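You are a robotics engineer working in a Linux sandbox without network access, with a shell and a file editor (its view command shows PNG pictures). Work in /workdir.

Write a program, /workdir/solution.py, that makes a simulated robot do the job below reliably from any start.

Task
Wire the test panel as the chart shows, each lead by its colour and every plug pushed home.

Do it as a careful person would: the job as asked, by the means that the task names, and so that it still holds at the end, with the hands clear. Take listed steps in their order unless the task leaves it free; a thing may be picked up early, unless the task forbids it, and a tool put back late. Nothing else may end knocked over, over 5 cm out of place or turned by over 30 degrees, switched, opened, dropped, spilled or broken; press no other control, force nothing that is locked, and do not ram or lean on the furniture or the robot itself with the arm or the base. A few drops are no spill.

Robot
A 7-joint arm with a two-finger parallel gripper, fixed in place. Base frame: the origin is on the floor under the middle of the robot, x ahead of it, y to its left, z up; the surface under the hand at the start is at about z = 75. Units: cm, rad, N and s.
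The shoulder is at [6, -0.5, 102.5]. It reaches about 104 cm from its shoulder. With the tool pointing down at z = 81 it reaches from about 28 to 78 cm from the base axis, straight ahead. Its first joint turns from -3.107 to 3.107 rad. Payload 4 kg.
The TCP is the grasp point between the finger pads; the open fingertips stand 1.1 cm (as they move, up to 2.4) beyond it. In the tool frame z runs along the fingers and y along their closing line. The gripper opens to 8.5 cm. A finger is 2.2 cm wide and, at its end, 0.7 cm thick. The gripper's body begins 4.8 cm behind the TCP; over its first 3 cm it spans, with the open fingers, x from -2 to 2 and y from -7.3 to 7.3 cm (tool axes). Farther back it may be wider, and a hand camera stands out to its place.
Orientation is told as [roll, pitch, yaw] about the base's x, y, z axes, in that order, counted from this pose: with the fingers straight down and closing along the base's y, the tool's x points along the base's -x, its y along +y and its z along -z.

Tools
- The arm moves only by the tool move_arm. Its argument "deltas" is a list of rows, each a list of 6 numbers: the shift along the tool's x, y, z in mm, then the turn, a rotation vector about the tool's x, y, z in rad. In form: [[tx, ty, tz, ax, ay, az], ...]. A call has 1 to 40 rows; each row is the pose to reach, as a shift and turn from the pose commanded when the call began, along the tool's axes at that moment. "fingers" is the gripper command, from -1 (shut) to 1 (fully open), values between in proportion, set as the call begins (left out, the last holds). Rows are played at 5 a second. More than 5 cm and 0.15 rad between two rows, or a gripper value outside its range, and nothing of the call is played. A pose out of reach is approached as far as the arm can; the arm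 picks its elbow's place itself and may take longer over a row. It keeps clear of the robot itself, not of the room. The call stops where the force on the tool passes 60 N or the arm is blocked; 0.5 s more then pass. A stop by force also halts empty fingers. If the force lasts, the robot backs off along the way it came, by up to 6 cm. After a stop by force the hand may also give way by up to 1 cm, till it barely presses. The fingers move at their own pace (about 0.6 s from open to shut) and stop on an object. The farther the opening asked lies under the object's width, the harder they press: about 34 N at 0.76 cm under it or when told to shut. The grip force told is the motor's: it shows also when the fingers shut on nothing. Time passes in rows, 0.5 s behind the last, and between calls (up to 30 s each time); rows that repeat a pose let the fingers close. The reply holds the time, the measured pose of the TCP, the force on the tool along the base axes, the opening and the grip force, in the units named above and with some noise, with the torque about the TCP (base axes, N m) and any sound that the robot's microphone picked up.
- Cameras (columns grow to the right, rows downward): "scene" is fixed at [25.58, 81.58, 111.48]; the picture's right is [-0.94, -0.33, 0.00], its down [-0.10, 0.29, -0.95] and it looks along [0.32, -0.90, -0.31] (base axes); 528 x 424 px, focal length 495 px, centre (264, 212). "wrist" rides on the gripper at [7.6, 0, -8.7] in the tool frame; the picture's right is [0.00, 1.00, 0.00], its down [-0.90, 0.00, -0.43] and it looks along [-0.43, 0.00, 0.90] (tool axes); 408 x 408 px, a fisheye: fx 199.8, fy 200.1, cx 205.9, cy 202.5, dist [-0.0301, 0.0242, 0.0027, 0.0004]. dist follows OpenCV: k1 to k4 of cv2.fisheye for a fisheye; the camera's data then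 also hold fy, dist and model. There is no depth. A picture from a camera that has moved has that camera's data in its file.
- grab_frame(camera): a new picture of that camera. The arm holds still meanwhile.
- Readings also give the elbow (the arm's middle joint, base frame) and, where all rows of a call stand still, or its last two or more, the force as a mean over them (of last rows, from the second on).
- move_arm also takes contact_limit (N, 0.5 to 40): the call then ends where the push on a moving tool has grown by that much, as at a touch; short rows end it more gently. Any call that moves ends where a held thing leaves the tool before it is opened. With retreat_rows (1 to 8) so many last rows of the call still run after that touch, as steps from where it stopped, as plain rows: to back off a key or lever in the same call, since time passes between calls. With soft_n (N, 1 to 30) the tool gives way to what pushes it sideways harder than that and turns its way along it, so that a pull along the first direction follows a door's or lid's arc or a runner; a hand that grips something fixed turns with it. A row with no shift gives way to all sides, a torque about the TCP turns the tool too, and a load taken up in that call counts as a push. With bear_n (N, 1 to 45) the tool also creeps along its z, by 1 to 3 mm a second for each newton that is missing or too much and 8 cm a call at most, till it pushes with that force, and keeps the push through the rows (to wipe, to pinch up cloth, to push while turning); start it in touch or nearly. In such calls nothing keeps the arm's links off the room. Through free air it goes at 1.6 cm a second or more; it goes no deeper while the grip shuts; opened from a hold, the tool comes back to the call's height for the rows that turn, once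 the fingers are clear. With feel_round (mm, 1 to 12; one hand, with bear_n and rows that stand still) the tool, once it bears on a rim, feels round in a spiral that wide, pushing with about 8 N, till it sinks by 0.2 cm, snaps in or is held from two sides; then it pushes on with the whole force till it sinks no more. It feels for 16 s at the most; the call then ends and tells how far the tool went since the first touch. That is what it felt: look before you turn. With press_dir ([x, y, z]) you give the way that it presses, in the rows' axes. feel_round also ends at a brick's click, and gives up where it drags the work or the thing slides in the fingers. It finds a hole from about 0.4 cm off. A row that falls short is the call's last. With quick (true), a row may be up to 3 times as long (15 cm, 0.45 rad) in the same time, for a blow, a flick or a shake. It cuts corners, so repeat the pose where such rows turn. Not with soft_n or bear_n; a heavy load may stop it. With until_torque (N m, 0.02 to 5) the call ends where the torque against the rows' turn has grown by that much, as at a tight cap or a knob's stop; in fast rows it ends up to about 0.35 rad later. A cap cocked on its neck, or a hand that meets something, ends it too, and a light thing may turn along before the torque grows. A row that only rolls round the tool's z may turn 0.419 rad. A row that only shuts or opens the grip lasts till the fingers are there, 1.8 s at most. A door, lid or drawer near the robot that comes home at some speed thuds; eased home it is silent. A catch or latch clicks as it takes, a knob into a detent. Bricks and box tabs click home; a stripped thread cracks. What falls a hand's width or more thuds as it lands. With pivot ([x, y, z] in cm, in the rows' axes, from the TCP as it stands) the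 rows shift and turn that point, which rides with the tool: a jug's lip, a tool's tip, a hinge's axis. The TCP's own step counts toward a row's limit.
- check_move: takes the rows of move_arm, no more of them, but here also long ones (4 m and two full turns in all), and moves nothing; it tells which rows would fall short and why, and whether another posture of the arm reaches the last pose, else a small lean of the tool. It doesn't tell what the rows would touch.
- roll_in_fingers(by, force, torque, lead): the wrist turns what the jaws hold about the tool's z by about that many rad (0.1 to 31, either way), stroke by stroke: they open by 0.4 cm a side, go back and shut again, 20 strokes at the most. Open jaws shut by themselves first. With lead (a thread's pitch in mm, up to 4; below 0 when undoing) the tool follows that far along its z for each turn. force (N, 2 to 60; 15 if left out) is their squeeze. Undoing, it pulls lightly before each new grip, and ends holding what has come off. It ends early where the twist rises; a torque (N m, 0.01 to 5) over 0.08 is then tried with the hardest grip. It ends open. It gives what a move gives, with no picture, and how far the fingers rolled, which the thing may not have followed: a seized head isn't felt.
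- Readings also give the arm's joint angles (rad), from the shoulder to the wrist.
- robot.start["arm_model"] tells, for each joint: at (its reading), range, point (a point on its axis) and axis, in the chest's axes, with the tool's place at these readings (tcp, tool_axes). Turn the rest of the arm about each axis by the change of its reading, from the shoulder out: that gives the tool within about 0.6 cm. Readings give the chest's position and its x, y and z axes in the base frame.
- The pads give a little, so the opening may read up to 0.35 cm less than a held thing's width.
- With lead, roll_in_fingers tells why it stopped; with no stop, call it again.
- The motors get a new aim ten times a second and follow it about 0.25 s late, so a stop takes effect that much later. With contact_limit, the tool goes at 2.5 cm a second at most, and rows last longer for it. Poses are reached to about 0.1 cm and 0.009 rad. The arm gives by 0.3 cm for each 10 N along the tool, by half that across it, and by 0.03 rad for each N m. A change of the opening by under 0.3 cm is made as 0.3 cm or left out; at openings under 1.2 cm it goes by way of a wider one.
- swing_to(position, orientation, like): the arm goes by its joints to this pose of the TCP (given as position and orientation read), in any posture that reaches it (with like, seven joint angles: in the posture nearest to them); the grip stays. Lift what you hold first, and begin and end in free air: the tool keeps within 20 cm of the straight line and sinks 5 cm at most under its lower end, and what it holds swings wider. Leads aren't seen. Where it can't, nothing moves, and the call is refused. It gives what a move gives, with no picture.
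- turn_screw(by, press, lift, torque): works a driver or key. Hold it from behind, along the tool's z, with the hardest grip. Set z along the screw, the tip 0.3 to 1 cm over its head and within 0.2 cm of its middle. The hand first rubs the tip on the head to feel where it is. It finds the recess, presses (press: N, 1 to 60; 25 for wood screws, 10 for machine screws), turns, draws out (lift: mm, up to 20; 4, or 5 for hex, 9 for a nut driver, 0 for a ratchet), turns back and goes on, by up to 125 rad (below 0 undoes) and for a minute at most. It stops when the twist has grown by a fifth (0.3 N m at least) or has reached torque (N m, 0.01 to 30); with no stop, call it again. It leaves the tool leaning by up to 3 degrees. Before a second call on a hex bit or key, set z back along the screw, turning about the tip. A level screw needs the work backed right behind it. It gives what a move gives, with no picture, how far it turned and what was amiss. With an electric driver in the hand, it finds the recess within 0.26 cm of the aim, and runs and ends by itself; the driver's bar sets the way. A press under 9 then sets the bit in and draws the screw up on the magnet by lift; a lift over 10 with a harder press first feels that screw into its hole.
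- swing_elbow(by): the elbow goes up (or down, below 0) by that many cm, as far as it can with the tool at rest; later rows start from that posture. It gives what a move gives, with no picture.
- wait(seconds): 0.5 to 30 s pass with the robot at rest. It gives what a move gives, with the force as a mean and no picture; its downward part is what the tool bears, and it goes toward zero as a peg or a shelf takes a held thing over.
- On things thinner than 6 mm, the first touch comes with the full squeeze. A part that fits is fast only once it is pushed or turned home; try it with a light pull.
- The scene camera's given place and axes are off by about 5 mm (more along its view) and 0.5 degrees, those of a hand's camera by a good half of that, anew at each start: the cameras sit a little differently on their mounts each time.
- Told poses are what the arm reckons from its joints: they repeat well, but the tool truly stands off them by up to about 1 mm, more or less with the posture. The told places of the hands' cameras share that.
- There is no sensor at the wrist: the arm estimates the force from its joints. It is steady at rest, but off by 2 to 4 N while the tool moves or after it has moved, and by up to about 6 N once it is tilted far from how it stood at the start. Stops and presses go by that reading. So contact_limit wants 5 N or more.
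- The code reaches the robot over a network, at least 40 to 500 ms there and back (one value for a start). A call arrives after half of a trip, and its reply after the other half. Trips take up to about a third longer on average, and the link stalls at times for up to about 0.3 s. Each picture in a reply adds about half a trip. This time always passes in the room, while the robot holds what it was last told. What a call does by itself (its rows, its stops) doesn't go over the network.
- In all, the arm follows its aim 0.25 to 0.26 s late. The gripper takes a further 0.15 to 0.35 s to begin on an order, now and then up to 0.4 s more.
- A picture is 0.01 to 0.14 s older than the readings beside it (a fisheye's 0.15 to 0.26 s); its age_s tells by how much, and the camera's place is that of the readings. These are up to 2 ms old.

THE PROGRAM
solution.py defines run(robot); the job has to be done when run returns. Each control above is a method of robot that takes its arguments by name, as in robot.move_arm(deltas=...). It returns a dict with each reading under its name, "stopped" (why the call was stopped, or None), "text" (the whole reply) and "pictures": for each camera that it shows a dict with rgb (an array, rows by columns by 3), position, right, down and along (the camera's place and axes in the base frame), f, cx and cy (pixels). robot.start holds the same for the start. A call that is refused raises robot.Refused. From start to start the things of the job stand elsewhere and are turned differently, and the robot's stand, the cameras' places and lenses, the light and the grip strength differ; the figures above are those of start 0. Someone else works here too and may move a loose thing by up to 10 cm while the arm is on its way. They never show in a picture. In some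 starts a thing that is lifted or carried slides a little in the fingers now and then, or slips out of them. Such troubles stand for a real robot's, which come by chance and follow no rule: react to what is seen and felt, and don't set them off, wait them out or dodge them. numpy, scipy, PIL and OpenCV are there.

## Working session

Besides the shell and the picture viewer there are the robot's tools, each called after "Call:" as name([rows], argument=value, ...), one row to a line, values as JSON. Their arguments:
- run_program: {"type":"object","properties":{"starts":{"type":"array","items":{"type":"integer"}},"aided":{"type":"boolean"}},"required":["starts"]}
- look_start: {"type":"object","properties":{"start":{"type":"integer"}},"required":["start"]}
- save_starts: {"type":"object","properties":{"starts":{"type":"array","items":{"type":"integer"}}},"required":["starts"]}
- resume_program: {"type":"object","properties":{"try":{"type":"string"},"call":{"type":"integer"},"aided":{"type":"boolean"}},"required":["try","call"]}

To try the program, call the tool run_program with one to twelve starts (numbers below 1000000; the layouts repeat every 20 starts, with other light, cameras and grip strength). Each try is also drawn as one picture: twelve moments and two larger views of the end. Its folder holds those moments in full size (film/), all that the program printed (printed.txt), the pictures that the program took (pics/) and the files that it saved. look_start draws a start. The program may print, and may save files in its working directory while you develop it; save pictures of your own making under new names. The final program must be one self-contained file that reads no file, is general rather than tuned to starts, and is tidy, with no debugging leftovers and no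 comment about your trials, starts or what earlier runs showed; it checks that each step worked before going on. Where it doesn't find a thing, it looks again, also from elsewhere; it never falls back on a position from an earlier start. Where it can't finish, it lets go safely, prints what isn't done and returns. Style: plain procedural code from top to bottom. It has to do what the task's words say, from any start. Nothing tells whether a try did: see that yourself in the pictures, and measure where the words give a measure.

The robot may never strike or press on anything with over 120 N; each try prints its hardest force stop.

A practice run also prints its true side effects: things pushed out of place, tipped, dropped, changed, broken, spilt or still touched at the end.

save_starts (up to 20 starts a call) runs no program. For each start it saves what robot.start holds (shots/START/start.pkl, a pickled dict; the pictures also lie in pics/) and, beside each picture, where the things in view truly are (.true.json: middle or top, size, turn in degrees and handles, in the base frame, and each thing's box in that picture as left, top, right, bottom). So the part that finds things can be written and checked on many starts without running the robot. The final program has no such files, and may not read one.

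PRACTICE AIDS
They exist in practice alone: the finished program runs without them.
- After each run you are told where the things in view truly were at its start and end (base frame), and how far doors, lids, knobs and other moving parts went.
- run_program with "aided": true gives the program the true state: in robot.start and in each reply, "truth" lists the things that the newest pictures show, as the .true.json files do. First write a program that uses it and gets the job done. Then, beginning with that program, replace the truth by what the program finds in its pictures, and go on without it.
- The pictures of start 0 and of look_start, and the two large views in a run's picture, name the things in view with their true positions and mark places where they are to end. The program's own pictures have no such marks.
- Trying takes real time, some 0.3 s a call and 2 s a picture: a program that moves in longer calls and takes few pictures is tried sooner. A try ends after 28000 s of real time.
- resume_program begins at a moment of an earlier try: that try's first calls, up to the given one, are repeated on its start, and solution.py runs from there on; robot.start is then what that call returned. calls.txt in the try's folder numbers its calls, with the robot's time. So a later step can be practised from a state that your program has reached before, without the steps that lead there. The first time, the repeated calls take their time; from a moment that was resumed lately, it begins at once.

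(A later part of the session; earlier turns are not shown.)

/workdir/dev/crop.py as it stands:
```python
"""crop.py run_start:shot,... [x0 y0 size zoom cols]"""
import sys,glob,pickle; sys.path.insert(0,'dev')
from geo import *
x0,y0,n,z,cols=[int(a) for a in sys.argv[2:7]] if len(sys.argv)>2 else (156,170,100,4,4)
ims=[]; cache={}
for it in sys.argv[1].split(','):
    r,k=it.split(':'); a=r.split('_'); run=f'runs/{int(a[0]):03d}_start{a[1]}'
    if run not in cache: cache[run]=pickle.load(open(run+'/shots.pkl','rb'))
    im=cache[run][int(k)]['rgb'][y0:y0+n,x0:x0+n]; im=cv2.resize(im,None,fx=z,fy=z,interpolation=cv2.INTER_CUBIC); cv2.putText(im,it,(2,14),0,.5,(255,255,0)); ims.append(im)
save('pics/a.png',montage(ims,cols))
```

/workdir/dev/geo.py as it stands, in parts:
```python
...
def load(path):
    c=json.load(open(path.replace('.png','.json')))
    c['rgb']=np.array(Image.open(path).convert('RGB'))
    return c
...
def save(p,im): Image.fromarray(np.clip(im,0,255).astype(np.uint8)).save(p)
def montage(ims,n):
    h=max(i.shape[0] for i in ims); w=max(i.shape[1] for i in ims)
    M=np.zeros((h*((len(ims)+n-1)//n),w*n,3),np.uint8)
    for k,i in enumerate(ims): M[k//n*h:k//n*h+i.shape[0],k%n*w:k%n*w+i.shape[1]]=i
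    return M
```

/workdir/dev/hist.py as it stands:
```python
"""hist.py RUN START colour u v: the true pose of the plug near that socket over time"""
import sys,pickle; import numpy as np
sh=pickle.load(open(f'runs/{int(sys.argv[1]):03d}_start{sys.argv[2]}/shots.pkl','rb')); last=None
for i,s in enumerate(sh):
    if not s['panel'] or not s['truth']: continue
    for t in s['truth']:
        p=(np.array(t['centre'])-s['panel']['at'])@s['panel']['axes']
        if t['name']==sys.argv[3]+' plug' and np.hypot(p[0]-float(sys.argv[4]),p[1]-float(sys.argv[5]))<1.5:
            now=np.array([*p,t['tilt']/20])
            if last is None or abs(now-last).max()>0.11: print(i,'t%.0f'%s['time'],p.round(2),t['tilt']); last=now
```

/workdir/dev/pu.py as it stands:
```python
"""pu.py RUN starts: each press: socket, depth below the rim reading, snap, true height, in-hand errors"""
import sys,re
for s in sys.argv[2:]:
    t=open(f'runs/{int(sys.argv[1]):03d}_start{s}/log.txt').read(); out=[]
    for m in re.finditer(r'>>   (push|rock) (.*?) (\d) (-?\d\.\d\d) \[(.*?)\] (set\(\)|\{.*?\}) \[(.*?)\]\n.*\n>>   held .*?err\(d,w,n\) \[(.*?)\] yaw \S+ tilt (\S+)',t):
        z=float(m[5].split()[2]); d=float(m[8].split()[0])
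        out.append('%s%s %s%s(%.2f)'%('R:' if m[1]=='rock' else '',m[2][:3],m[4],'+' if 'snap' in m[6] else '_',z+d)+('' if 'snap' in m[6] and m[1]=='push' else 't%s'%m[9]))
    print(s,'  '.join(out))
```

Call:
run_program(starts=[16,17,13,19,10,18], aided=true)

```text
start 16: the program ran to its end; ended at 733 s after 324 calls; force stops 0; side effects: none; picture: runs/041_start16/film.png
truly, at the start (base frame, cm): blue lead middle [56.4, -7.5, 75.4]; blue plug middle [51.0, 6.3, 75.6], turned 22.0 degrees; blue plug middle [62.0, -21.3, 75.6], turned 22.0 degrees; yellow lead middle [48.7, 46.6, 75.4]; yellow plug middle [44.0, 60.7, 75.6], turned 24.0 degrees; yellow plug middle [52.6, 32.3, 75.6], turned 17.0 degrees; white lead middle [52.3, -1.7, 75.3]; white plug middle [57.4, 12.0, 75.4], turned -20.0 degrees; white plug middle [47.4, -15.6, 75.4], turned -20.0 degrees; red lead middle [45.6, 38.6, 75.3]; red plug middle [45.1, 53.2, 75.5], turned 4.0 degrees; red plug middle [45.5, 24.0, 75.5], turned 0.0 degrees
truly, at the end (base frame, cm): blue lead middle [67.1, 30.5, 85.1]; blue plug middle [64.6, 26.3, 80.6], turned 90.0 degrees; blue plug middle [64.6, 34.7, 79.9], turned 90.0 degrees; yellow lead middle [68.0, 11.5, 83.5]; yellow plug middle [64.6, 17.3, 80.7], turned -90.0 degrees; yellow plug middle [64.6, 8.9, 79.9], turned -90.0 degrees; white lead middle [71.8, 29.6, 83.2]; white plug middle [74.1, 35.7, 80.3], turned -92.0 degrees; white plug middle [68.6, 26.3, 80.8], turned -91.0 degrees; red lead middle [74.4, 14.7, 85.1]; red plug middle [74.1, 8.3, 80.8], turned 180.0 degrees; red plug middle [68.6, 17.3, 80.8], turned -90.0 degrees; wiring chart middle [89.5, 23.9, 88.3], turned -91.0 degrees
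All four leads are plugged in.

start 17: the program ran to its end; ended at 698 s after 287 calls; force stops 0; side effects: none; picture: runs/041_start17/film.png
truly, at the start (base frame, cm): blue lead middle [44.1, -3.8, 75.4]; blue plug middle [46.1, 10.9, 75.6], turned -7.0 degrees; blue plug middle [42.3, -18.6, 75.6], turned -7.0 degrees; yellow lead middle [45.5, 34.0, 75.3]; yellow plug middle [48.7, 48.5, 75.6], turned -12.0 degrees; yellow plug middle [42.8, 19.4, 75.6], turned -9.0 degrees; white lead middle [55.2, -3.4, 75.3]; white plug middle [54.2, 11.2, 75.4], turned 4.0 degrees; white plug middle [56.3, -18.1, 75.4], turned 4.0 degrees; red lead middle [49.5, 34.4, 75.5]; red plug middle [43.8, 47.9, 75.6], turned 22.0 degrees; red plug middle [54.9, 20.7, 75.5], turned 21.0 degrees
truly, at the end (base frame, cm): blue lead middle [67.4, 25.8, 84.6]; blue plug middle [64.6, 21.3, 80.7], turned 90.0 degrees; blue plug middle [64.6, 29.7, 79.8], turned 90.0 degrees; yellow lead middle [67.2, 9.0, 87.3]; yellow plug middle [64.6, 12.3, 80.6], turned 89.0 degrees; yellow plug middle [64.6, 3.9, 79.8], turned -90.0 degrees; white lead middle [72.0, 24.4, 83.5]; white plug middle [74.1, 30.7, 80.2], turned -90.0 degrees; white plug middle [68.6, 21.3, 80.9], turned -90.0 degrees; red lead middle [74.3, 9.7, 85.1]; red plug middle [74.0, 3.4, 80.8], turned -179.0 degrees; red plug middle [68.6, 12.3, 80.8], turned -90.0 degrees; wiring chart middle [89.1, 20.1, 88.3], turned -93.0 degrees
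All four leads are plugged in.

start 13: the program ran to its end; ended at 1150 s after 457 calls; force stops 0; side effects: none; picture: runs/041_start13/film.png
truly, at the start (base frame, cm): blue lead middle [45.3, -4.1, 75.4]; blue plug middle [44.9, 10.7, 75.6], turned 2.0 degrees; blue plug middle [45.8, -18.9, 75.6], turned 2.0 degrees; yellow lead middle [37.3, 24.9, 75.4]; yellow plug middle [40.3, 39.4, 75.6], turned -12.0 degrees; yellow plug middle [34.1, 10.4, 75.6], turned -12.0 degrees; white lead middle [56.1, -2.9, 75.3]; white plug middle [57.2, 11.7, 75.4], turned -4.0 degrees; white plug middle [55.2, -17.6, 75.4], turned -4.0 degrees; red lead middle [56.8, 36.0, 75.3]; red plug middle [59.0, 50.5, 75.5], turned -9.0 degrees; red plug middle [54.4, 21.5, 75.5], turned -9.0 degrees
truly, at the end (base frame, cm): blue lead middle [63.2, 27.1, 83.9]; blue plug middle [64.5, 29.5, 80.1], turned -89.0 degrees; blue plug middle [64.6, 21.4, 80.8], turned 90.0 degrees; yellow lead middle [68.0, 6.4, 83.8]; yellow plug middle [64.6, 12.3, 80.7], turned -90.0 degrees; yellow plug middle [64.6, 3.9, 79.9], turned -90.0 degrees; white lead middle [74.0, 24.1, 84.8]; white plug middle [74.1, 30.7, 80.2], turned -90.0 degrees; white plug middle [68.6, 21.2, 80.9], turned -91.0 degrees; red lead middle [71.9, 9.6, 83.7]; red plug middle [68.7, 12.3, 80.8], turned 90.0 degrees; red plug middle [74.1, 3.4, 80.8], turned 90.0 degrees; wiring chart middle [89.0, 9.2, 88.3], turned -93.0 degrees
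All four leads are plugged in.

start 19: the program ran to its end; ended at 7458 s after 2705 calls; force stops 1, the hardest at 60 N; side effects: none; picture: runs/041_start19/film.png
truly, at the start (base frame, cm): blue lead middle [7.2, -42.8, 75.4]; blue plug middle [21.9, -41.2, 75.6], turned -83.0 degrees; blue plug middle [-7.6, -44.6, 75.6], turned -83.0 degrees; yellow lead middle [41.6, -44.8, 75.4]; yellow plug middle [56.4, -43.7, 75.6], turned -86.0 degrees; yellow plug middle [26.7, -45.7, 75.6], turned -86.0 degrees; white lead middle [-0.8, -52.2, 75.3]; white plug middle [13.7, -49.9, 75.4], turned -81.0 degrees; white plug middle [-15.2, -54.6, 75.4], turned -81.0 degrees; red lead middle [40.8, -51.2, 75.3]; red plug middle [55.4, -52.5, 75.5], turned -95.0 degrees; red plug middle [26.2, -49.7, 75.5], turned -95.0 degrees
truly, at the end (base frame, cm): blue lead middle [30.5, -63.6, 82.4]; blue plug middle [34.7, -59.6, 79.9], turned 180.0 degrees; blue plug middle [26.3, -59.6, 80.6], turned 180.0 degrees; yellow lead middle [11.4, -63.0, 83.8]; yellow plug middle [17.2, -59.6, 80.7], turned -180.0 degrees; yellow plug middle [8.9, -59.6, 79.9], turned 180.0 degrees; white lead middle [28.9, -66.6, 83.7]; white plug middle [26.3, -63.6, 80.8], turned -1.0 degrees; white plug middle [35.7, -69.1, 80.2], turned -1.0 degrees; red lead middle [14.6, -66.8, 83.7]; red plug middle [17.2, -63.6, 80.8], turned 0.0 degrees; red plug middle [8.4, -69.1, 80.8], turned -1.0 degrees; wiring chart middle [20.8, -84.6, 88.3], turned 177.0 degrees
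All four leads are plugged in.

start 10: the program ran to its end; ended at 696 s after 337 calls; force stops 1, the hardest at 60 N; side effects: none; picture: runs/041_start10/film.png
truly, at the start (base frame, cm): blue lead middle [46.4, -3.5, 75.4]; blue plug middle [48.6, 11.2, 75.6], turned -8.0 degrees; blue plug middle [44.4, -18.2, 75.6], turned -8.0 degrees; yellow lead middle [47.7, 33.0, 75.4]; yellow plug middle [48.1, 47.8, 75.6], turned -2.0 degrees; yellow plug middle [47.3, 18.1, 75.6], turned -2.0 degrees; white lead middle [54.6, -4.3, 75.3]; white plug middle [56.2, 10.3, 75.4], turned -6.0 degrees; white plug middle [53.1, -18.8, 75.4], turned -6.0 degrees; red lead middle [43.4, 30.1, 75.3]; red plug middle [42.7, 44.7, 75.5], turned 3.0 degrees; red plug middle [44.0, 15.4, 75.5], turned 3.0 degrees
truly, at the end (base frame, cm): blue lead middle [67.6, 25.6, 84.7]; blue plug middle [64.6, 29.7, 79.8], turned -90.0 degrees; blue plug middle [64.6, 21.3, 80.7], turned -90.0 degrees; yellow lead middle [67.9, 6.3, 83.8]; yellow plug middle [64.6, 12.2, 80.7], turned -90.0 degrees; yellow plug middle [64.6, 3.9, 79.8], turned -90.0 degrees; white lead middle [71.5, 24.3, 83.2]; white plug middle [68.6, 21.3, 80.8], turned 89.0 degrees; white plug middle [74.1, 30.7, 80.2], turned 90.0 degrees; red lead middle [74.3, 9.6, 85.2]; red plug middle [74.1, 3.3, 80.8], turned -180.0 degrees; red plug middle [68.6, 12.3, 80.8], turned -90.0 degrees; wiring chart middle [90.1, 14.3, 88.3], turned -90.0 degrees
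All four leads are plugged in.

start 18: the program ran to its end; ended at 8840 s after 3685 calls; force stops 2, the hardest at 134 N; side effects: none; picture: runs/041_start18/film.png
truly, at the start (base frame, cm): blue lead middle [12.3, -39.1, 75.4]; blue plug middle [26.4, -34.4, 75.6], turned -68.0 degrees; blue plug middle [-2.2, -41.9, 75.6], turned -85.0 degrees; yellow lead middle [29.2, -38.6, 75.4]; yellow plug middle [44.0, -40.1, 75.6], turned -93.0 degrees; yellow plug middle [14.4, -36.8, 75.8], turned -96.0 degrees; white lead middle [5.4, -45.6, 75.3]; white plug middle [20.0, -44.8, 75.4], turned -86.0 degrees; white plug middle [-9.3, -46.7, 75.4], turned -86.0 degrees; red lead middle [38.4, -51.6, 75.3]; red plug middle [53.0, -53.3, 75.5], turned -97.0 degrees; red plug middle [23.8, -49.8, 75.5], turned -97.0 degrees
truly, at the end (base frame, cm): blue lead middle [26.9, -62.6, 80.7]; blue plug middle [36.7, -63.5, 76.7], turned -117.0 degrees; blue plug middle [26.2, -59.6, 81.4], turned -90.0 degrees; yellow lead middle [11.3, -61.9, 83.6]; yellow plug middle [17.3, -59.6, 80.6], turned 179.0 degrees; yellow plug middle [8.8, -59.6, 79.8], turned 180.0 degrees; white lead middle [23.2, -58.6, 80.7]; white plug middle [26.6, -51.4, 75.9], turned 70.0 degrees; white plug middle [26.3, -63.6, 80.9], turned 180.0 degrees; red lead middle [14.8, -65.8, 83.0]; red plug middle [17.3, -63.6, 80.9], turned 121.0 degrees; red plug middle [8.4, -69.1, 80.8], turned 90.0 degrees; wiring chart middle [21.6, -83.8, 88.3], turned 178.0 degrees
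Not done, no plug in: M1, M2, POWER, SHOULDER, ELBOW, COMPUTER, 12 V POWER
```

```bash
cd /workdir; python3 dev/pu.py 41 16 17 13 10 19 18 | cut -c1-1800; python3 dev/sm.py 41 16 17 13 10 19 18 | sed 's/!!!*/!!/g' | cut -c1-900
```

```text
16 USB -0.07+(0.05)  COM -0.05+(0.04)  POW -0.04+(0.00)  12  -0.03+(-0.16)  M1 -0.16+(-0.05)  SHO -0.11+(-0.05)  ELB -0.10+(-0.05)  ELB -0.12+(-0.06)  M2 -0.13+(-0.06)
17 USB -0.07+(0.02)  COM -0.07+(0.02)  POW -0.03+(-0.02)  12  -0.06+(-0.17)  M1 -0.13+(-0.07)  SHO -0.14+(-0.08)  ELB -0.12+(-0.08)  M2 -0.11+(-0.07)
13 USB -0.04+(-0.03)  COM -0.04+(-0.04)  POW -0.05+(-0.09)  12  -0.04+(-0.23)  M1 0.43_(0.58)t-5.1  R:M1 -0.42+(-0.11)t1.3  M1 0.25_(0.37)t-3.5  R:M1 -0.06+(-0.01)t0.5  M1 0.39_(0.47)t-6.4  R:M1 -0.02+(0.19)t-0.8  M1 0.15_(0.48)t-5.8  R:M1 0.07_(0.61)t-3.7  M1 0.49_(0.46)t-5.6  R:M1 -0.24+(-0.13)t2.5  M1 -0.09+(-0.13)  M1 -0.09+(-0.13)  SHO -0.12+(-0.14)  ELB -0.13+(-0.13)  M2 -0.13+(-0.14)
10 USB -0.05+(0.07)  USB -0.03+(0.06)  COM -0.03+(0.07)  POW -0.05+(0.02)  12  -0.03+(-0.13)  M1 -0.13+(-0.03)  SHO -0.11+(-0.04)  ELB -0.12+(-0.03)  M2 -0.10+(-0.03)
19 USB -0.01+(0.00)  R:USB -0.10+(0.01)t1.6  USB 0.00+(0.00)  R:USB -0.05+(0.00)t-1.1  USB 0.00+(0.00)  R:USB -0.02+(0.00)t-0.0  USB 0.00+(0.11)  R:USB -0.01+(0.01)t-2.1  USB 0.02+(0.10)  R:USB 0.01+(0.10)t-2.1  USB 0.00+(0.10)  R:USB -0.01+(0.10)t-2.0  USB 0.07+(0.11)  R:USB 0.04+(0.10)t-2.1  USB 0.56_(0.50)t-4.8  R:USB 0.11+(0.00)t-3.1  USB -0.01+(0.00)  R:USB -0.04+(0.01)t-1.1  USB -0.01+(0.01)  R:USB -0.01+(0.01)t-0.9  USB 0.42_(0.49)t-5.8  R:USB 0.00+(0.10)t-3.9  USB 0.37_(0.40)t-4.0  R:USB -0.01+(0.00)t-3.1  USB 0.01+(0.10)  R:USB -0.01+(0.10)t-3.0  USB 0.03+(0.09)  R:USB 0.01+(0.10)t-3.2  USB -0.03+(0.00)  COM 0.01+(0.00)  R:COM -0.12+(0.00)t-1.0  COM 0.00+(0.00)  R:COM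 -0.06+(0.00)t-1.6  COM -0.02+(0.00)  POW -0.03+(0.06)  12  -0.08+(-0.20)  M1 0.74_(0.80)t-9.7  R:M1 0.26_(0.41)t-1.7  M1 0.32_(0.40)t-1.9  R:M1 -0.26+(-0.09)t1.1  M1 -0.09+(0.01)  SHO -0.11+(-0.10)  ELB 0.50_(0.61)t-4.0  R:ELB -0.24+(-0.10)t1.6  ELB 0.30_(0.40)t-1.9  R:ELB -0.13+(-0.10)t-1.0  ELB 0.30_(0.40)t-1.6  R:ELB -0.10+(-0.10)t-1.5  ELB 0.28_(0.30)t-1.8  R:ELB -0.12+(-0.10)t-1.0  ELB -0.11+(-0.10)  M2 0.30_(0.40)t-0.9  R:M2 -0.24+(-0.10)t-0.7  M2 0.31_(0.40)t-1.8  R:M2 -0.15+(0.00)t-2.1  M2 0.37_(0.40)t-3.0  R:M2 -0.14+(-0.10)t-2.1  M2 0.48_(0.50)t-4.2  R:M2 -0.14+(0.00)t-2.1  ELB -0.12+(-0.10)  ELB 0.33_(0.40)t-1.7  R:ELB -0.18+(-0.10)t-0.9  ELB 0.36_(0.40)t-2.9  R:ELB -0.12+(-0.10)t-1.2  ELB 0.36_(0.41)t-2.0  R:ELB -0.12+(0.00)t-2.1  ELB 0.35_(0.41)t-1.7  R:ELB -0.09+(0.00)t-1.2  ELB 0.33_(0.40)t-2.1  R:ELB -0.12+(-0.10)t-0.1  ELB -0.11+(-0.10)  ELB 0.29_(0.40)t-1.7  R:ELB -0.18+(-0.10)t0.6  ELB -0.11+(-0.10)  ELB -0.11+(-0.10)  ELB -0.10+(-0.10)  ELB -0.12+(-0.10)  ELB -0.11+(-0.10)  ELB 0.53_(0.60)t-3.7  R:ELB -0.19+(-0.10)t1.2  ELB -0.10+(-0.10)  ELB -0.11+(-0.10)  ELB -0.12+(-0.10)  E
18 USB 0.46_(0.51)t-5.5  R:USB -0.15+(0.01)t2.2  USB -0.02+(0.02)  R:USB -0.08+(0.02)t1.2  USB -0.03+(0.01)  COM -0.01+(0.01)  R:COM -0.08+(0.02)t1.5  COM 0.01+(0.01)  R:COM -0.04+(0.02)t2.2  COM 0.00+(0.01)  R:COM -0.08+(0.02)t0.9  COM -0.02+(0.01)  POW -0.03+(-0.04)  12  -0.04+(-0.18)  M1 -0.12+(-0.09)  SHO 0.39_(0.41)t-1.5  R:SHO -0.18+(-0.08)t1.2  SHO -0.10+(-0.09)  ELB -0.11+(-0.08)  ELB -0.16+(-0.09)  M2 -0.11+(-0.09)  USB -0.05+(0.01)  USB -0.00+(0.01)  R:USB -0.04+(0.02)t1.4  USB -0.02+(0.02)  R:USB -0.02+(0.02)t0.8  USB -0.01+(0.02)  R:USB -0.06+(0.02)t0.9  USB -0.05+(0.01)  USB 0.02+(0.01)  R:USB -0.08+(0.01)t0.4  USB -0.00+(0.01)  R:USB -0.05+(0.01)t2.2  USB 0.46_(0.51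)t0.1  R:USB 0.46_(0.51)t0.1  USB -0.01+(0.01)  R:USB -0.05+(0.02)t-0.4  USB -0.03+(0.01)  USB -0.03+(0.01)  USB -0.03+(0.02)  USB -0.03+(0.01)  USB -0.02+(0.01)  R:USB -0.07+(0.01)t1.1  USB -0.01+(0.02)  R:USB -0.03+(0.02)t0.0  USB -0.03+(0.12)  POW -0.04+(-0.03)  12  -0.06+(-0.19)  M1 0.52_(0.61)t-4.1  R:M1 -0.13+(0.01)t1.1  M1 -0.05+(0.01)  M1 -0.14+(0.01)  SHO 0.66_(0.51)t-31.1  R:SHO 0.21_(0.29)t-41.3  SHO 0.78_(0.31)t-45.1  R:SHO 0.11_(-0.11)t-60.8  SHO 0.71_(0.81)t-7.9  R:SHO -0.15+(0.01)t-2.2  SHO 0.34_(0.41)t-1.6  R:SHO -0.16+(-0.09)t0.9  SHO -0.12+(-0.09)  USB 0.25_(0.31)t-1.8  R:USB 0.06+(0.21)t0.0  USB 0.27_(0.32)t-0.4  R:USB 0.07+(0.11)t-1.4  USB 0.44_(0.41)t-2.8  R:USB 0.07+(0.12)t-0.8  USB 0.25_(0.32)t-1.4  R:USB 0.07+(0.21)t-1.2  USB 0.28_(0.31)t-2.8  R:USB 0.02+(0.11)t-3.5  USB 0.19_(0.51)t-5.6  R:USB 0.08_(0.51)t-6.1  USB 0.33_(0.51)t-2.7  R:USB -0.06+(0.11)t-2.9  USB 0.03+(0.12)  R:USB -0.01+(0.12)t-3.0  USB 0.03+(0.12)  R:USB 0.02+(0.11)t-2.9  USB 0.01+(0.12)  R:USB -0.01+(0.11)t-2.8  USB -0.02+(0.01)  R:USB -0.01+(0.02)t0.3  USB -0.01+(0.02)  R:USB -0.02+(0.02)t0.0  USB 0.44
16 
  WHI: #5a T30/7.5-IN; #15b (-15,8)r0p22h167-d3-IN2; 
  RED: #23a T30/8.0-IN; #33b (-14,0)r-3p10h150-IN2; 
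  BLU: #41a T26/6.5-IN; #51b (-16,8)r0p10h179-IN2; 
  YEL: #59a T20/15-IN; #68b (-13,-3)r-48p0h157-noplan; #71b PULL-T20/12-IN; #75b (-14,-4)r-5p2h155-IN;
17 
  WHI: #5a T30/7.5-IN; #15b (-14,4)r-3p21h180-IN2; 
  RED: #23a T30/8.0-IN; #32b (-14,0)r-7p9h150-IN; 
  BLU: #40a T26/6.5-IN; #50b (-17,7)r0p11h183-IN; 
  YEL: #58a T20/15-IN; #68b (-13,0)r0p20h170-IN;
13 
  WHI: #5a T30/7.5-IN; #15b (-13,9)r-1p15h166-IN; 
  RED: #23a T30/8.0-IN; #32b (-13,1)r-1p21h167-IN; 
  BLU: #40a T26/6.5-FAIL6!!; #58a T20/9.5-IN2!-DOUBT{'COMPUTER', 'POWER', 'M1', 'USB', '12 V POWER'}; #72b (-12,12)r2p0h217-noplan; #75b PULL-T26/-3.4-IN; #79b (-11,3)r5p4h256-d3-IN; 
  YEL: #86a T20/15-IN; #95b (-13,-4)r-6p3h153-IN;
10 
  WHI: #5a d2-T30/7.5-IN; #17b (-11,9)r-53p3h176-noplan; #20b PULL-T30/-3.5-IN; #24b (-14,4)r-8p22h178-IN4; 
  RED: #32a T30/8.0-IN2; #42b (-15,-2)r-3p6h156-IN-F60; 
  BLU: #50a T26/6.5-IN; #60b (-17,9)r-20p8h172-IN; 
  YEL: #68a T20/15-IN; #77b (-13,-4)r-1p3h152-IN;
19 
  WHI: #5a d2-T30/7.5-T30/-3.5-FAIL36!!; #28a T24/9-T27/4-FAIL26!!; #55a s; #66a T25/-2-T30/7.5-IN15!!-DOUBT{'USB'}; #89b (-13,11)r0p20h168-IN3!!-DOUBT{'COMPUTER', 'USB'}; 
  RED: #103a T30/8.0-IN; #112b (-14,2)r1p21h168-d2-IN; 
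  BLU: #120a T26/6.5-IN14!!-F60-DOUBT{'USB', '12 V POWER', 'POWER', 'COMPUTER', 'M1'}; #136b (-16,7)r1p8h183-IN; 
  YEL: #144a T20/15-T20/12-IN6!!-DOUBT{'USB', '12 V POWER', 'ELBOW', 'POWER', 'COMPUTER', 'SHOULDER', 'M1'}; #166b (-14,-4)r-1p2h156-LOST; #172b (-10,0)r-18p5h123-d3-FAIL4!!-DOUBT{'USB', '12 V POWER', 'ELBOW', 'POWER', 'COMPUTER', 'SHOULDER', 'M1'}; #189b (-19,-11)r92p0h213-noplan; #192b PULLx1.57; #192b (-19,-11)r92p1h213-noplan; #195b PULL-T21/3-IN; #199b (-16,-9)r91p1h213-noplan; #202b PULL-T20/-4-T26/-3.4-IN6!!-DOUBT{'USB', '12 V POWER', 'ELBOW', 'POWER', 'COMPUTER', 'SHOULDER', 'M1'}; #221b (-15,-15)r91p1h221-noplan; #224b PULL-T20/15-IN3!-DOUBT{'USB', '12 V POWER', 'ELBOW', 'POWER', 'COMPUTER', 'SHOULDER', 'M1'}; #232b (-12,-3)r91p1h172-noplan; #235b PULL-T20/12-IN; #239b (-13,-3)r90p1h178-noplan; #242b PULL-T21/3-IN; #246b (-16,-9)r92p1h208-noplan; #249b PULL-T20/-4-IN; #253b (-16,-15)r91p1h221-noplan; #256b PULL-T26/-3.4-IN; #260b (-16,-15)r92p1h219-noplan; #263b PULL-T20/15-IN2!
18 
  WHI: #5a T30/7.5-IN4!!-DOUBT{'USB'}; #21b (-12,9)r0p11h167-IN5!!-DOUBT{'USB', 'COMPUTER'}; 
  RED: #37a T30/8.0-IN; #46b (-13,0)r-14p13h158-IN; 
  BLU: #54a T26/6.5-IN; #64b (-16,9)r0p10h173-IN2!-DOUBT{'POWER', '12 V POWER', 'COMPUTER', 'SHOULDER', 'M1', 'USB'}; 
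  YEL: #76a T20/15-IN; #86b (-10,-3)r79p34h161-noplan; #89b PULL-T20/12-IN; #93b (-13,-4)r-15p2h158-d3-IN; 
  WHI: #103b nospot; #104b nospot; #105b nospot; #106b PULL-T30/7.5-T30/-3.5-NOWAY-DOUBT{'M1', 'SHOULDER'}; #115a noplan; #120a noplan; #127a noplan; #132a noplan; #139a noplan; #146a noplan; #151a noplan; #156a noplan; #163a noplan; #168a s6; #176a T24/9-IN; #186b (-15,7)r87p15h99-noplan; #188b PULL-T27/4-IN4!!-DOUBT{'POWER', 'ELBOW', '12 V POWER', 'M2', 'USB'}; #200b (-14,4)r86p14h88-noplan; #202b PULL-T25/-2-T30/7.5-IN7!!-DOUBT{'USB', 'M2', '12 V POWER', 'ELBOW'}; #219b (-14,6)r87p13h99-noplan; #221b PULL-T30/-3.5-IN; #225b (-13,0)r106p13h281-noplan; #227b PULL-T24/9-IN3; #231b (-14,6)r86p6h81-noplan; #233b PULL-T27/4-IN; #237b (-14,6)r-33p4h264-noplan; #239b PULLx1.64; #239b (-14,6)r82p-1h91-noplan; #241b PULL-T25/-2-T30/7.5-IN10!!-DOUBT{'USB', 'M2', '12 V POWER', 'ELBOW'}; #254b (-14,7)r80p-1h98-noplan; 
  RED: #256b nospot; #257b nospot; #258b nospot; #259b PULL-T30/8.0-IN-DOUBT{'USB', 'M2', 'POWER', 'ELBOW'}; #265b (-16,3)r88p14h198-IN; 
  BLU: #273a T26/6.5-IN3!-DOUBT{'POWER', 'ELBOW', '12 V POWER', 'M2', 'M1', 'USB'}; #288a d2-T20/9.5-T26/-3.4-NOWAY-DOUBT{'POWER', 'ELBOW', '12 V POWER', 'M2', 'USB'}; #299a d2-T21/2-IN; #309b (-16,5)r-47p14h168-FAIL21!!; #321b (-15,4)r32p13h109-d5-IN8!!-F134-DOUBT{'POWER', 'ELBOW', '12 V POWER', 'SHOULDER', 'M2', 'M1', 'USB'}; #334b nospot-F60-DOUBT{'POWER', 'ELBOW', '12 V POWER', 'SHOULDER', 'M2', 'USB'}; #337b nospot; #338b nospot; #339b PULL-T20/-4-T26/6.5-NOWAY; #342a T20/9.5-T26/-3.4-NOWAY; #350a s; #357a nospot; #359a nospot; #361a nospot; #363a nospot; #365a nospot; #367a nospot; #369a nospot; #371a nospot; #373a nospot; #375a nospot; #377a nospot; #379a nospot; #381a nospot; #383a nospot; #385a nospot; #387a nospot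; #389a nospot; #391a nospot; #393a nospot; 
  WHI: #397a s3-DOUBT{'12 V POWER', 'M2', 'POWER', 'ELBOW'}; #405a d5-badgrip0.0-DOUBT{'M2', '12 V POWER', 'ELBOW'}; #414a s3; #423a noplan; #427a noplan; #433a s5; #444a noplan; #450a noplan; #456a s5; #467a d7-T30/7.5-T30/-3.5-FAIL35!!; #494a d3-T24/9-T27/4-FAIL64; #509a s; #520a T25/-2-T30/7.5-IN14!!-DOUBT{'USB'}; #549b (-10,5)r-19p5h259-d5-badgrip0.93; #552b (-10,5)r34p30h275-badgrip0.0; #555b (-10,5)r79p1h254-noplan; #557b PULL-T30/-3.5-IN2!-DOUBT{'USB'}; #565b (-10,-1)r-25p14h283-d2-moved; #568b (-10,-1)r-22p16h284-d3-badgrip0.93; #571b (-10,-2)r-18p16h292-badgrip0.93; #574b PULL-T24/9-IN2!-DOUBT{'USB'}; #582b (-10,6)r-44p-5h63-noplan; #584b PULL-T27/4-IN; #588b (-10,5)r-15p6h257-noplan; #590b PULL-T25/-2-IN; #594b (-10,0)r-26p12h277-d3-moved; #597b (-10,0)r-24p15h279-d3-moved; #600b (-10,0)r-22p7h275-d5-badgrip0.93; #603b PULL-T30/7.5-IN3!-DOUBT{'USB'}; #611b (-10,5)r-19p9h257-nop
  RED: #613a nospot; #615a nospot; #617a nospot; #619a nospot; #621a nospot; #623a nospot; #625a nospot; #627a nospot; #629a nospot; #631a nospot; #633a nospot; #635a nospot; #637a nospot; #639a nospot; #641a nospot; #643a nospot; #645a nospot; #647a nospot; #649a nospot; #651a nospot; #653a nospot; #655a nospot; #657a nospot; #659a nospot; #661a nospot; #663a nospot; #665a nospot; #667a nospot; #669a nospot; #671a nospot; 
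  BLU: #673a nospot; #675a nospot; #677a nospot; #679a nospot; #681a nospot; #683a nospot; #685a nospot; #687a nospot; #689a nospot; #691a nospot; #693a nospot; #695a nospot; #697a nospot; #699a nospot; #701a nospot; #703a nospot; #705a nospot; #707a nospot; #709a nospot; #711a nospot; #713a nospot; #715a nospot; #717a nospot; #719a nospot; #721a nospot; #723a nospot; #725a nospot; #727a nospot; #729a nospot; #731a nospot; 
  YEL: #733a nospot; #735a nospot; #737a nospot; #739a nospot; #741a nospot; #743a nospot; #745a nospot; #747a nospot; #749a nospot; #751a nospot; #753a nospot; #755a nospot; #757a nospot; #759a nospot; #761a nospot; #763a nospot; #765a nospot; #767a nospot; #769a nospot; #771a nospot; #773a nospot; #775a nospot; #777a nospot; #779a nospot; #781a nospot; #783a nospot; #785a nospot; #787a nospot; #789a nospot; #791a nospot;
```

```bash
cd /workdir && python3 dev/hist.py 41 13 blue -2 12.9; python3 dev/hist.py 41 13 blue -2 4.5 | tail -4; grep -a -n "shot 7[89]\]\|shot 8[0-9]\]\|scene 8[0-9]\]" runs/041_start13/log.txt | cut -c1-150; echo; grep -a -B12 -A3 "limit at" runs/041_start10/log.txt | cut -c1-260
```

```text
84 t956 [-2.01 12.94  2.72] 2
85 t976 [-2.01 12.94  0.32] 0
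86 t982 [-2.11 12.74  0.62] 6
68 t627 [-2.03  4.54  1.12] 0
77 t883 [-2.03  4.54  3.52] 4
78 t904 [-1.93  4.44  1.12] 2
84 t956 [-2.03  4.64  1.22] 4
491:>> [shot 78]
499:>> [shot 80]
502:>> [shot 81]
507:>> [shot 82]
517:>> [shot 83]
521:>> [shot 84]
533:>> [shot 85]
537:>> [scene 86] SHOULDER in t982 [-2.1 12.7  0.6] y-89 t6; [-2.   4.6  1.3] y89 t5;
543:>> [shot 87]
545:>> [shot 88]
549:>> [shot 89]

   t382.0 [  5.5  -14.33   4.66] [-0.   -0.73 -0.  ] F [0.1, -0.2, -2.2] w 1.08 q [ 0.24  0.75  0.28  1.84  0.62 -0.2   2.38] el 133.08  
   t383.2 [  5.55 -14.31   4.37] [-0.   -0.73  0.01] F [-0.1, -0.7, -1.6] w 1.08 q [ 0.23  0.76  0.28  1.84  0.63 -0.21  2.38] el 132.91  
   t386.4 [  5.44 -14.31   3.79] [ 0.   -0.74  0.  ] F [-0.1, -0.7, -1.5] w 1.08 q [ 0.26  0.77  0.31  1.85  0.61 -0.26  2.38] el 132.5  stopped in row 13: the force on the tool changed by as much as was asked; the commanded pose now lies on the row's line, as
>>   rim -0.11
   t388.0 [  5.54 -13.35   4.62] [ 0.   -0.72 -0.  ] F [1.9, -1.2, -3.2] w 1.08 q [ 0.25  0.75  0.26  1.82  0.63 -0.17  2.36] el 133.09  
   t389.2 [  5.47 -13.4    4.39] [-0.   -0.73  0.01] F [0.3, 1.5, -2.8] w 1.08 q [ 0.27  0.76  0.3   1.84  0.62 -0.21  2.37] el 132.89  
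   t393.1 [  5.65 -13.39   3.36] [ 0.   -0.75  0.  ] F [6.1, -0.9, -3.5] w 1.08 q [ 0.3   0.79  0.36  1.85  0.58 -0.28  2.37] el 131.89  stopped in row 17: the force on the tool changed by as much as was asked; the commanded pose now lies on the row's line, as
>>   prod [-0.02  0.  ] [ 0.19  0.01 -0.52]
   t398.7 [  5.6  -13.37   2.81] [ 0.   -0.77  0.  ] F [7.5, -0.5, 19.7] w 1.08 q [ 0.33  0.82  0.39  1.87  0.56 -0.33  2.37] el 131.2 snap 
>>   push 12 V POWER 0 -0.03 [ 0.18  0.04 -0.14] {'snap'} [ 7.5  -0.51 19.7 ]
>> [shot 49]
>>   held [  7.6 -13.4   1.4] rpy  err(d,w,n) [ 0.01 -0.07 -0.02] yaw -89.8 tilt 0.2 1.08
   t399.8 [  5.44 -13.22   2.57] [-0.   -0.76  0.01] F [0.9, 3.2, -1.0] w 1.68 q [ 0.35  0.82  0.41  1.87  0.55 -0.33  2.37] el 131.01  stopped in row 1: the force on the tool passed its limit at 60 N (the readings are from after the stop); the commanded pose 
   t401.8 [ -2.87 -13.35  15.2 ] [ 0.   -0.76  0.  ] F [0.1, -0.3, -1.9] w 1.23 q [ 0.33  0.41  0.31  2.06  0.69 -0.1   2.34] el 141.01  
>> [scene 50] 12 V POWER in t402 [  7.6 -13.4   1.4] y0 t0; [ 2.1 -4.4  1.4] y89 t1;
>> ===== blue 0 []
```

```bash
cd /workdir && grep -a -B9 -A2 "limit at" runs/041_start18/log.txt | cut -c1-280; echo; grep -a -B9 -A2 "limit at" runs/041_start19/log.txt | cut -c1-280
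```

```text
>>   regrip POWER 1.15 [-0.18 -0.02  0.31]
   t4513.4 [ 0.38 -4.62  3.3 ] [ 0.   -0.68 -1.57] F [-4.3, 3.6, 22.6] w 1.15 q [-1.32  0.73  0.    1.88  2.34  0.2   0.61] el 133.9  
   t4516.1 [ 0.43 -4.59  3.29] [ 0.   -0.69 -1.57] F [-1.9, -1.0, 2.2] w 2.36 q [-1.32  0.73  0.    1.88  2.33  0.21  0.61] el 133.79  
   t4518.2 [-7.22 -4.71 15.21] [ 0.   -0.66 -1.57] F [-1.3, -0.5, 1.8] w 2.36 q [-0.71  0.44  0.77  2.02  2.25 -0.21  0.59] el 140.4  
   t4522.4 [-11.37   4.59  14.21] [ 0.   -0.7  -1.57] F [-1.6, -2.5, 0.2] w 2.76 q [-0.29  0.53  0.97  2.07  2.36 -0.15  0.22] el 138.41  
   t4524.6 [-6.27  4.45  6.03] [ 0.   -0.7  -1.57] F [-1.7, 0.4, 3.0] w 2.76 q [-0.76  0.66  0.42  1.99  2.32  0.12  0.3 ] el 135.51  
   t4527.5 [-3.54  4.53  3.22] [ 0.   -0.7  -1.57] F [-0.6, 0.9, 4.5] w 2.76 q [-0.87  0.74  0.31  1.92  2.36  0.17  0.28] el 133.39  
   t4529.0 [-3.6   4.55  3.08] [ 0.   -0.7  -1.57] F [-0.8, -1.0, 3.9] w 2.33 q [-0.87  0.74  0.32  1.92  2.36  0.16  0.28] el 133.28  
   t4530.5 [-3.6   4.53  3.05] [ 0.   -0.7  -1.57] F [-1.5, -1.0, 4.3] w 2.05 q [-0.87  0.74  0.31  1.92  2.36  0.17  0.28] el 133.3  
   t4531.8 [-4.96  4.51  3.25] [ 0.02 -0.69 -1.58] F [5.9, 15.9, 5.5] w 0.0 q [-0.9   0.72  0.26  1.96  2.38  0.2   0.27] el 134.11 pop stopped in row 1: the force on the tool passed its limit at 134 N (the readings are from after the stop); the commanded pose is now the measured
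>>   regrip M1 0.0 [0.01 1.31 0.25]
   t4534.4 [-5.13  4.72  3.12] [ 0.02 -0.69 -1.58] F [1.2, 1.8, 0.4] w 1.21 q [-0.89  0.72  0.28  1.96  2.37  0.19  0.28] el 133.99  
--
   t4693.2 [  5.8  -13.39   3.11] [ 0.   -0.69 -1.58] F [-2.3, 1.2, 21.9] w 1.08 q [-1.73  0.82 -0.32  1.74  1.99  0.24  1.24] el 131.31  
   t4695.7 [  5.79 -13.39   3.12] [ 0.   -0.69 -1.58] F [-1.9, -2.3, 2.6] w 2.29 q [-1.73  0.82 -0.32  1.74  1.99  0.24  1.24] el 131.31  
   t4698.2 [ -1.98 -13.38  14.84] [ 0.   -0.66 -1.58] F [-2.9, -1.8, 2.0] w 2.29 q [-1.88  0.5  -0.51  1.88  1.15  0.3   2.04] el 139.51  
   t4702.8 [-7.52 -4.47 14.17] [ 0.   -0.7  -1.57] F [-1.4, -2.7, -0.3] w 2.76 q [-1.55  0.42 -0.38  2.05  1.57  0.35  1.39] el 140.99  
   t4704.9 [-2.18 -4.62  6.07] [ 0.   -0.7  -1.57] F [-2.0, -2.4, 1.7] w 2.76 q [-1.57  0.68 -0.38  1.96  2.    0.41  1.03] el 135.3  
   t4707.6 [ 0.27 -4.43  2.95] [ 0.   -0.7  -1.58] F [-0.7, -1.9, 2.7] w 2.76 q [-1.56  0.78 -0.38  1.89  2.06  0.44  0.99] el 132.49  
   t4709.0 [ 0.27 -4.43  2.97] [ 0.   -0.7  -1.58] F [-0.5, -1.9, 2.5] w 2.39 q [-1.56  0.78 -0.38  1.89  2.06  0.44  0.99] el 132.49  
   t4710.5 [ 0.27 -4.45  2.97] [ 0.   -0.7  -1.58] F [-0.8, -1.9, 2.8] w 1.92 q [-1.56  0.78 -0.38  1.89  2.06  0.44  0.99] el 132.49  
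   t4712.0 [ 0.27 -4.48  2.98] [-0.   -0.7  -1.58] F [-2.3, -2.3, 2.8] w 1.61 q [-1.56  0.78 -0.38  1.89  2.06  0.44  0.99] el 132.49  
   t4713.4 [ 0.2  -4.6   3.16] [-0.01 -0.7  -1.57] F [-2.8, -2.3, 5.2] w 1.15 q [-1.56  0.78 -0.38  1.89  2.07  0.45  0.98] el 132.59  stopped in row 2: the force on the tool passed its limit at 60 N (the readings are from after the stop); the commanded pose is now the measured o
>>   regrip POWER 1.15 [-0.1   0.1   0.16]
   t4722.1 [ 0.26 -4.57  3.34] [ 0.   -0.69 -1.57] F [-3.8, 2.7, 21.4] w 1.15 q [-1.54  0.76 -0.33  1.88  2.05  0.39  1.  ] el 133.01  

>>   regrip COMPUTER 1.59 [0.03 0.01 0.01]
   t1996.5 [ 5.74 13.94  2.42] [ 0.   -0.69 -1.57] F [-4.4, 3.7, 23.8] w 1.59 q [-0.96  0.93  0.1   1.41  0.93  0.34  1.75] el 127.6  
   t1999.2 [ 5.75 13.91  2.34] [ 0.   -0.69 -1.57] F [-0.2, 1.2, 4.3] w 2.81 q [-0.96  0.93  0.11  1.42  0.93  0.34  1.74] el 127.61  
   t2001.6 [-2.   13.92 14.02] [-0.   -0.66 -1.57] F [0.1, 1.3, 4.2] w 2.81 q [-0.96  0.64 -0.03  1.56  0.83  0.54  1.87] el 136.4  
   t2005.9 [-7.5   4.48 14.28] [ 0.   -0.7  -1.57] F [0.7, 2.6, 2.2] w 2.81 q [-0.93  0.45  0.15  1.94  1.11  0.29  1.61] el 140.4  
   t2008.1 [-2.37  4.54  6.01] [ 0.   -0.7  -1.56] F [-0.5, 2.2, 3.3] w 2.81 q [-0.7   0.74  0.6   1.87  1.3  -0.07  1.3 ] el 133.09  
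   t2011.0 [0.21 4.47 3.11] [ 0.   -0.7  -1.58] F [0.9, 1.7, 4.3] w 2.81 q [-0.7   0.86  0.65  1.8   1.23 -0.14  1.31] el 129.71  
   t2012.3 [0.2  4.44 3.1 ] [ 0.   -0.7  -1.58] F [0.8, 1.4, 3.9] w 2.41 q [-0.7   0.86  0.65  1.8   1.23 -0.13  1.31] el 129.71  
   t2013.9 [0.19 4.38 3.05] [-0.   -0.7  -1.58] F [-0.7, 1.3, 5.6] w 1.88 q [-0.7   0.86  0.66  1.81  1.23 -0.14  1.31] el 129.59  
   t2015.2 [0.14 4.38 3.14] [-0.02 -0.7  -1.57] F [-1.3, 2.6, 5.4] w 1.65 q [-0.7   0.86  0.64  1.8   1.24 -0.11  1.3 ] el 129.82  stopped in row 1: the force on the tool passed its limit at 60 N (the readings are from after the stop); the commanded pose is now the measured one
>>   regrip USB 1.65 [-0.12  0.06  0.13]
   t2024.1 [0.23 4.39 3.11] [ 0.01 -0.68 -1.58] F [-1.6, 2.8, 22.2] w 1.65 q [-0.79  0.82  0.52  1.78  1.45 -0.06  1.14] el 130.92  
```

```bash
cd /workdir && sed -n 518,546p runs/041_start13/log.txt | cut -c1-170; grep -a "pop" runs/041_start13/log.txt | tail -5 | cut -c1-170; grep -a "shares\|doubtful" runs/041_start13/log.txt; python3 dev/crop.py 41_13:77,41_13:78,41_13:84,41_13:85 106 110 200 2 4; python3 - <<'E'
import sys,pickle; sys.path.insert(0,'dev')
from geo import *
sh=pickle.load(open('runs/041_start13/shots.pkl','rb'))
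a=np.array(Image.open('pics/a.png'))
b=[cv2.resize(sh[k]['rgb'],None,fx=1.3,fy=1.3) for k in (86,len(sh)-2,len(sh)-1)]
save('pics/a.png',montage([a,montage(b,3)],1))
E
```

```text
>>   held [-10.9   3.5   1.1] rpy [  0.   0. -92.] err(d,w,n) [-0.11 -0.05 -0.03] yaw 0.9 tilt 0.8 1.51
   t949.9 [-10.75   7.28   6.74] [ 0.    0.3  -2.05] F [0.8, -0.6, -0.8] w 1.51 q [-0.24  0.88 -1.01  1.64  0.8   0.8   0.09] el 129.6  
   t955.5 [-3.84 12.95  4.5 ] [-0.   -0.66  0.  ] F [0.8, 0.4, 0.2] w 1.51 q [ 0.1   1.04 -1.02  1.7   1.78  1.11  1.27] el 124.2  
>> [shot 84]
>>   held [-2.  12.9  2.8] rpy  err(d,w,n) [-0.09  0.   -0.01] yaw -1.1 tilt 0.1 1.51
   t958.1 [-3.8  11.99  4.13] [ 0.   -0.67 -0.  ] F [-0.7, 1.5, -1.8] w 1.51 q [ 0.07  1.05 -1.02  1.73  1.82  1.11  1.25] el 123.91  
   t959.6 [-3.79 11.99  3.82] [ 0.   -0.67  0.  ] F [0.0, -0.6, -0.8] w 1.51 q [ 0.07  1.05 -1.02  1.74  1.83  1.1   1.25] el 123.82  
   t962.6 [-3.88 12.04  3.46] [ 0.   -0.67  0.  ] F [0.3, -0.9, -0.3] w 1.51 q [ 0.08  1.05 -1.01  1.74  1.84  1.1   1.23] el 123.7  stopped in row 11: the force on the t
>>   rim 0.13
   t964.4 [-3.76 12.81  4.  ] [ 0.   -0.66  0.  ] F [0.7, -2.3, 0.9] w 1.51 q [ 0.09  1.05 -1.01  1.71  1.8   1.1   1.27] el 123.89  
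   t965.8 [-3.83 12.89  3.77] [ 0.   -0.66  0.  ] F [1.5, -2.3, 1.5] w 1.51 q [ 0.09  1.05 -1.01  1.71  1.8   1.1   1.26] el 123.8  
   t970.1 [-3.87 12.87  2.62] [ 0.   -0.67 -0.  ] F [2.3, -1.4, 0.6] w 1.51 q [ 0.11  1.07 -0.98  1.72  1.84  1.09  1.21] el 123.31  stopped in row 17: the force on the t
>>   prod [-0.02  0.  ] [-0.05 -0.03 -0.71]
   t975.9 [-3.97 12.9   2.09] [-0.  -0.7  0. ] F [6.2, -3.9, 20.0] w 1.51 q [ 0.12  1.07 -0.96  1.74  1.88  1.1   1.16] el 122.98 snap 
>>   push SHOULDER 0 -0.12 [-0.08 -0.01  0.01] {'snap'} [ 6.19 -3.91 20.  ]
>> [shot 85]
>>   held [-2.1 12.9  0.5] rpy  err(d,w,n) [-0.15  0.05  0.06] yaw -1.1 tilt 0.2 1.51
   t979.7 [-3.97 12.92  2.12] [-0.  -0.7  0. ] F [0.7, 1.2, -0.1] w 2.68 q [ 0.13  1.07 -0.96  1.74  1.88  1.1   1.16] el 123.19  
   t981.9 [-11.71  12.89  14.04] [ 0.   -0.65  0.  ] F [-0.1, -0.8, -2.3] w 2.68 q [ 0.07  0.8  -1.15  1.82  1.54  1.18  1.3 ] el 132.12  
>> [scene 86] SHOULDER in t982 [-2.1 12.7  0.6] y-89 t6; [-2.   4.6  1.3] y89 t5;
>> ===== yellow 0 []
   t984.0 [-11.7   12.93  23.67] [ 0.   -0.65  0.  ] F [-0.3, 0.9, -1.2] w 2.68 q [ 0.01  0.68 -1.27  1.67  1.35  1.26  1.54] el 135.59  
   t990.5 [-25.02  -0.01  23.95] [ 0.   -0.   -3.14] F [-0.1, 1.8, -1.2] w 2.68 q [ 0.68  0.22  0.3   1.65 -0.07  1.28 -0.36] el 143.49  
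>>   unwound [ 0.7  0.2  0.3  1.6 -0.1  1.3 -0.4]
   t993.1 [-24.92  18.04  16.08] [ 0.   -0.   -3.14] F [1.0, -0.8, 0.2] w 3.0 q [ 0.89  0.52  0.2   1.46 -0.11  1.17 -0.68] el 138.91  
>> [shot 87]
   t997.5 [-25.07 -18.02  15.93] [ 0.    0.01 -3.14] F [-0.8, 0.0, -1.1] w 3.0 q [ 0.27  0.22  0.38  1.94 -0.1   0.99  0.15] el 143.51  
>> [shot 88]
>>   spotted yellow 0.78 [-32.    -6.8   -3.82]
   t632.1 [-4.21  3.58  4.6 ] [ 0.   -0.93  0.01] F [-0.9, 0.7, -0.4] w 1.48 q [0.57 0.76 0.   2.11 2.44 0.71 0.22] el 132.79 pop 
>>   push M1 0 -0.09 [-0.18  0.04  0.03] {'snap', 'pop'} [ 1.4 -1.1 21.6]
>>   doubtful {'COMPUTER', 'POWER', 'M1', 'USB', '12 V POWER'} {'snap', 'pop'}
   t869.5 [-3.19  4.48  4.96] [ 0.   -0.69  0.  ] F [-0.3, 0.1, -3.3] w 1.48 q [ 0.46  0.69 -0.07  1.9   1.8   0.36  0.95] el 134.99 pop 
>>   pulled [ 0.44 -0.05  1.93] {'snap', 'pop'} 1.48
>> shares {'M1': 1.0, 'M2': 0.0, 'USB': 1.0, 'POWER': 1.0, 'SHOULDER': 0.0, 'ELBOW': 0.0, 'COMPUTER': 1.0, '12 V POWER': 1.0}
>>   doubtful {'COMPUTER', 'POWER', 'M1', 'USB', '12 V POWER'} {'snap', 'pop'}
>> shares {'M1': 1.0, 'M2': 1.0, 'USB': 1.0, 'POWER': 1.0, 'SHOULDER': 1.0, 'ELBOW': 1.0, 'COMPUTER': 1.0, '12 V POWER': 1.0}
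>>   doubtful set() {'snap'}
```

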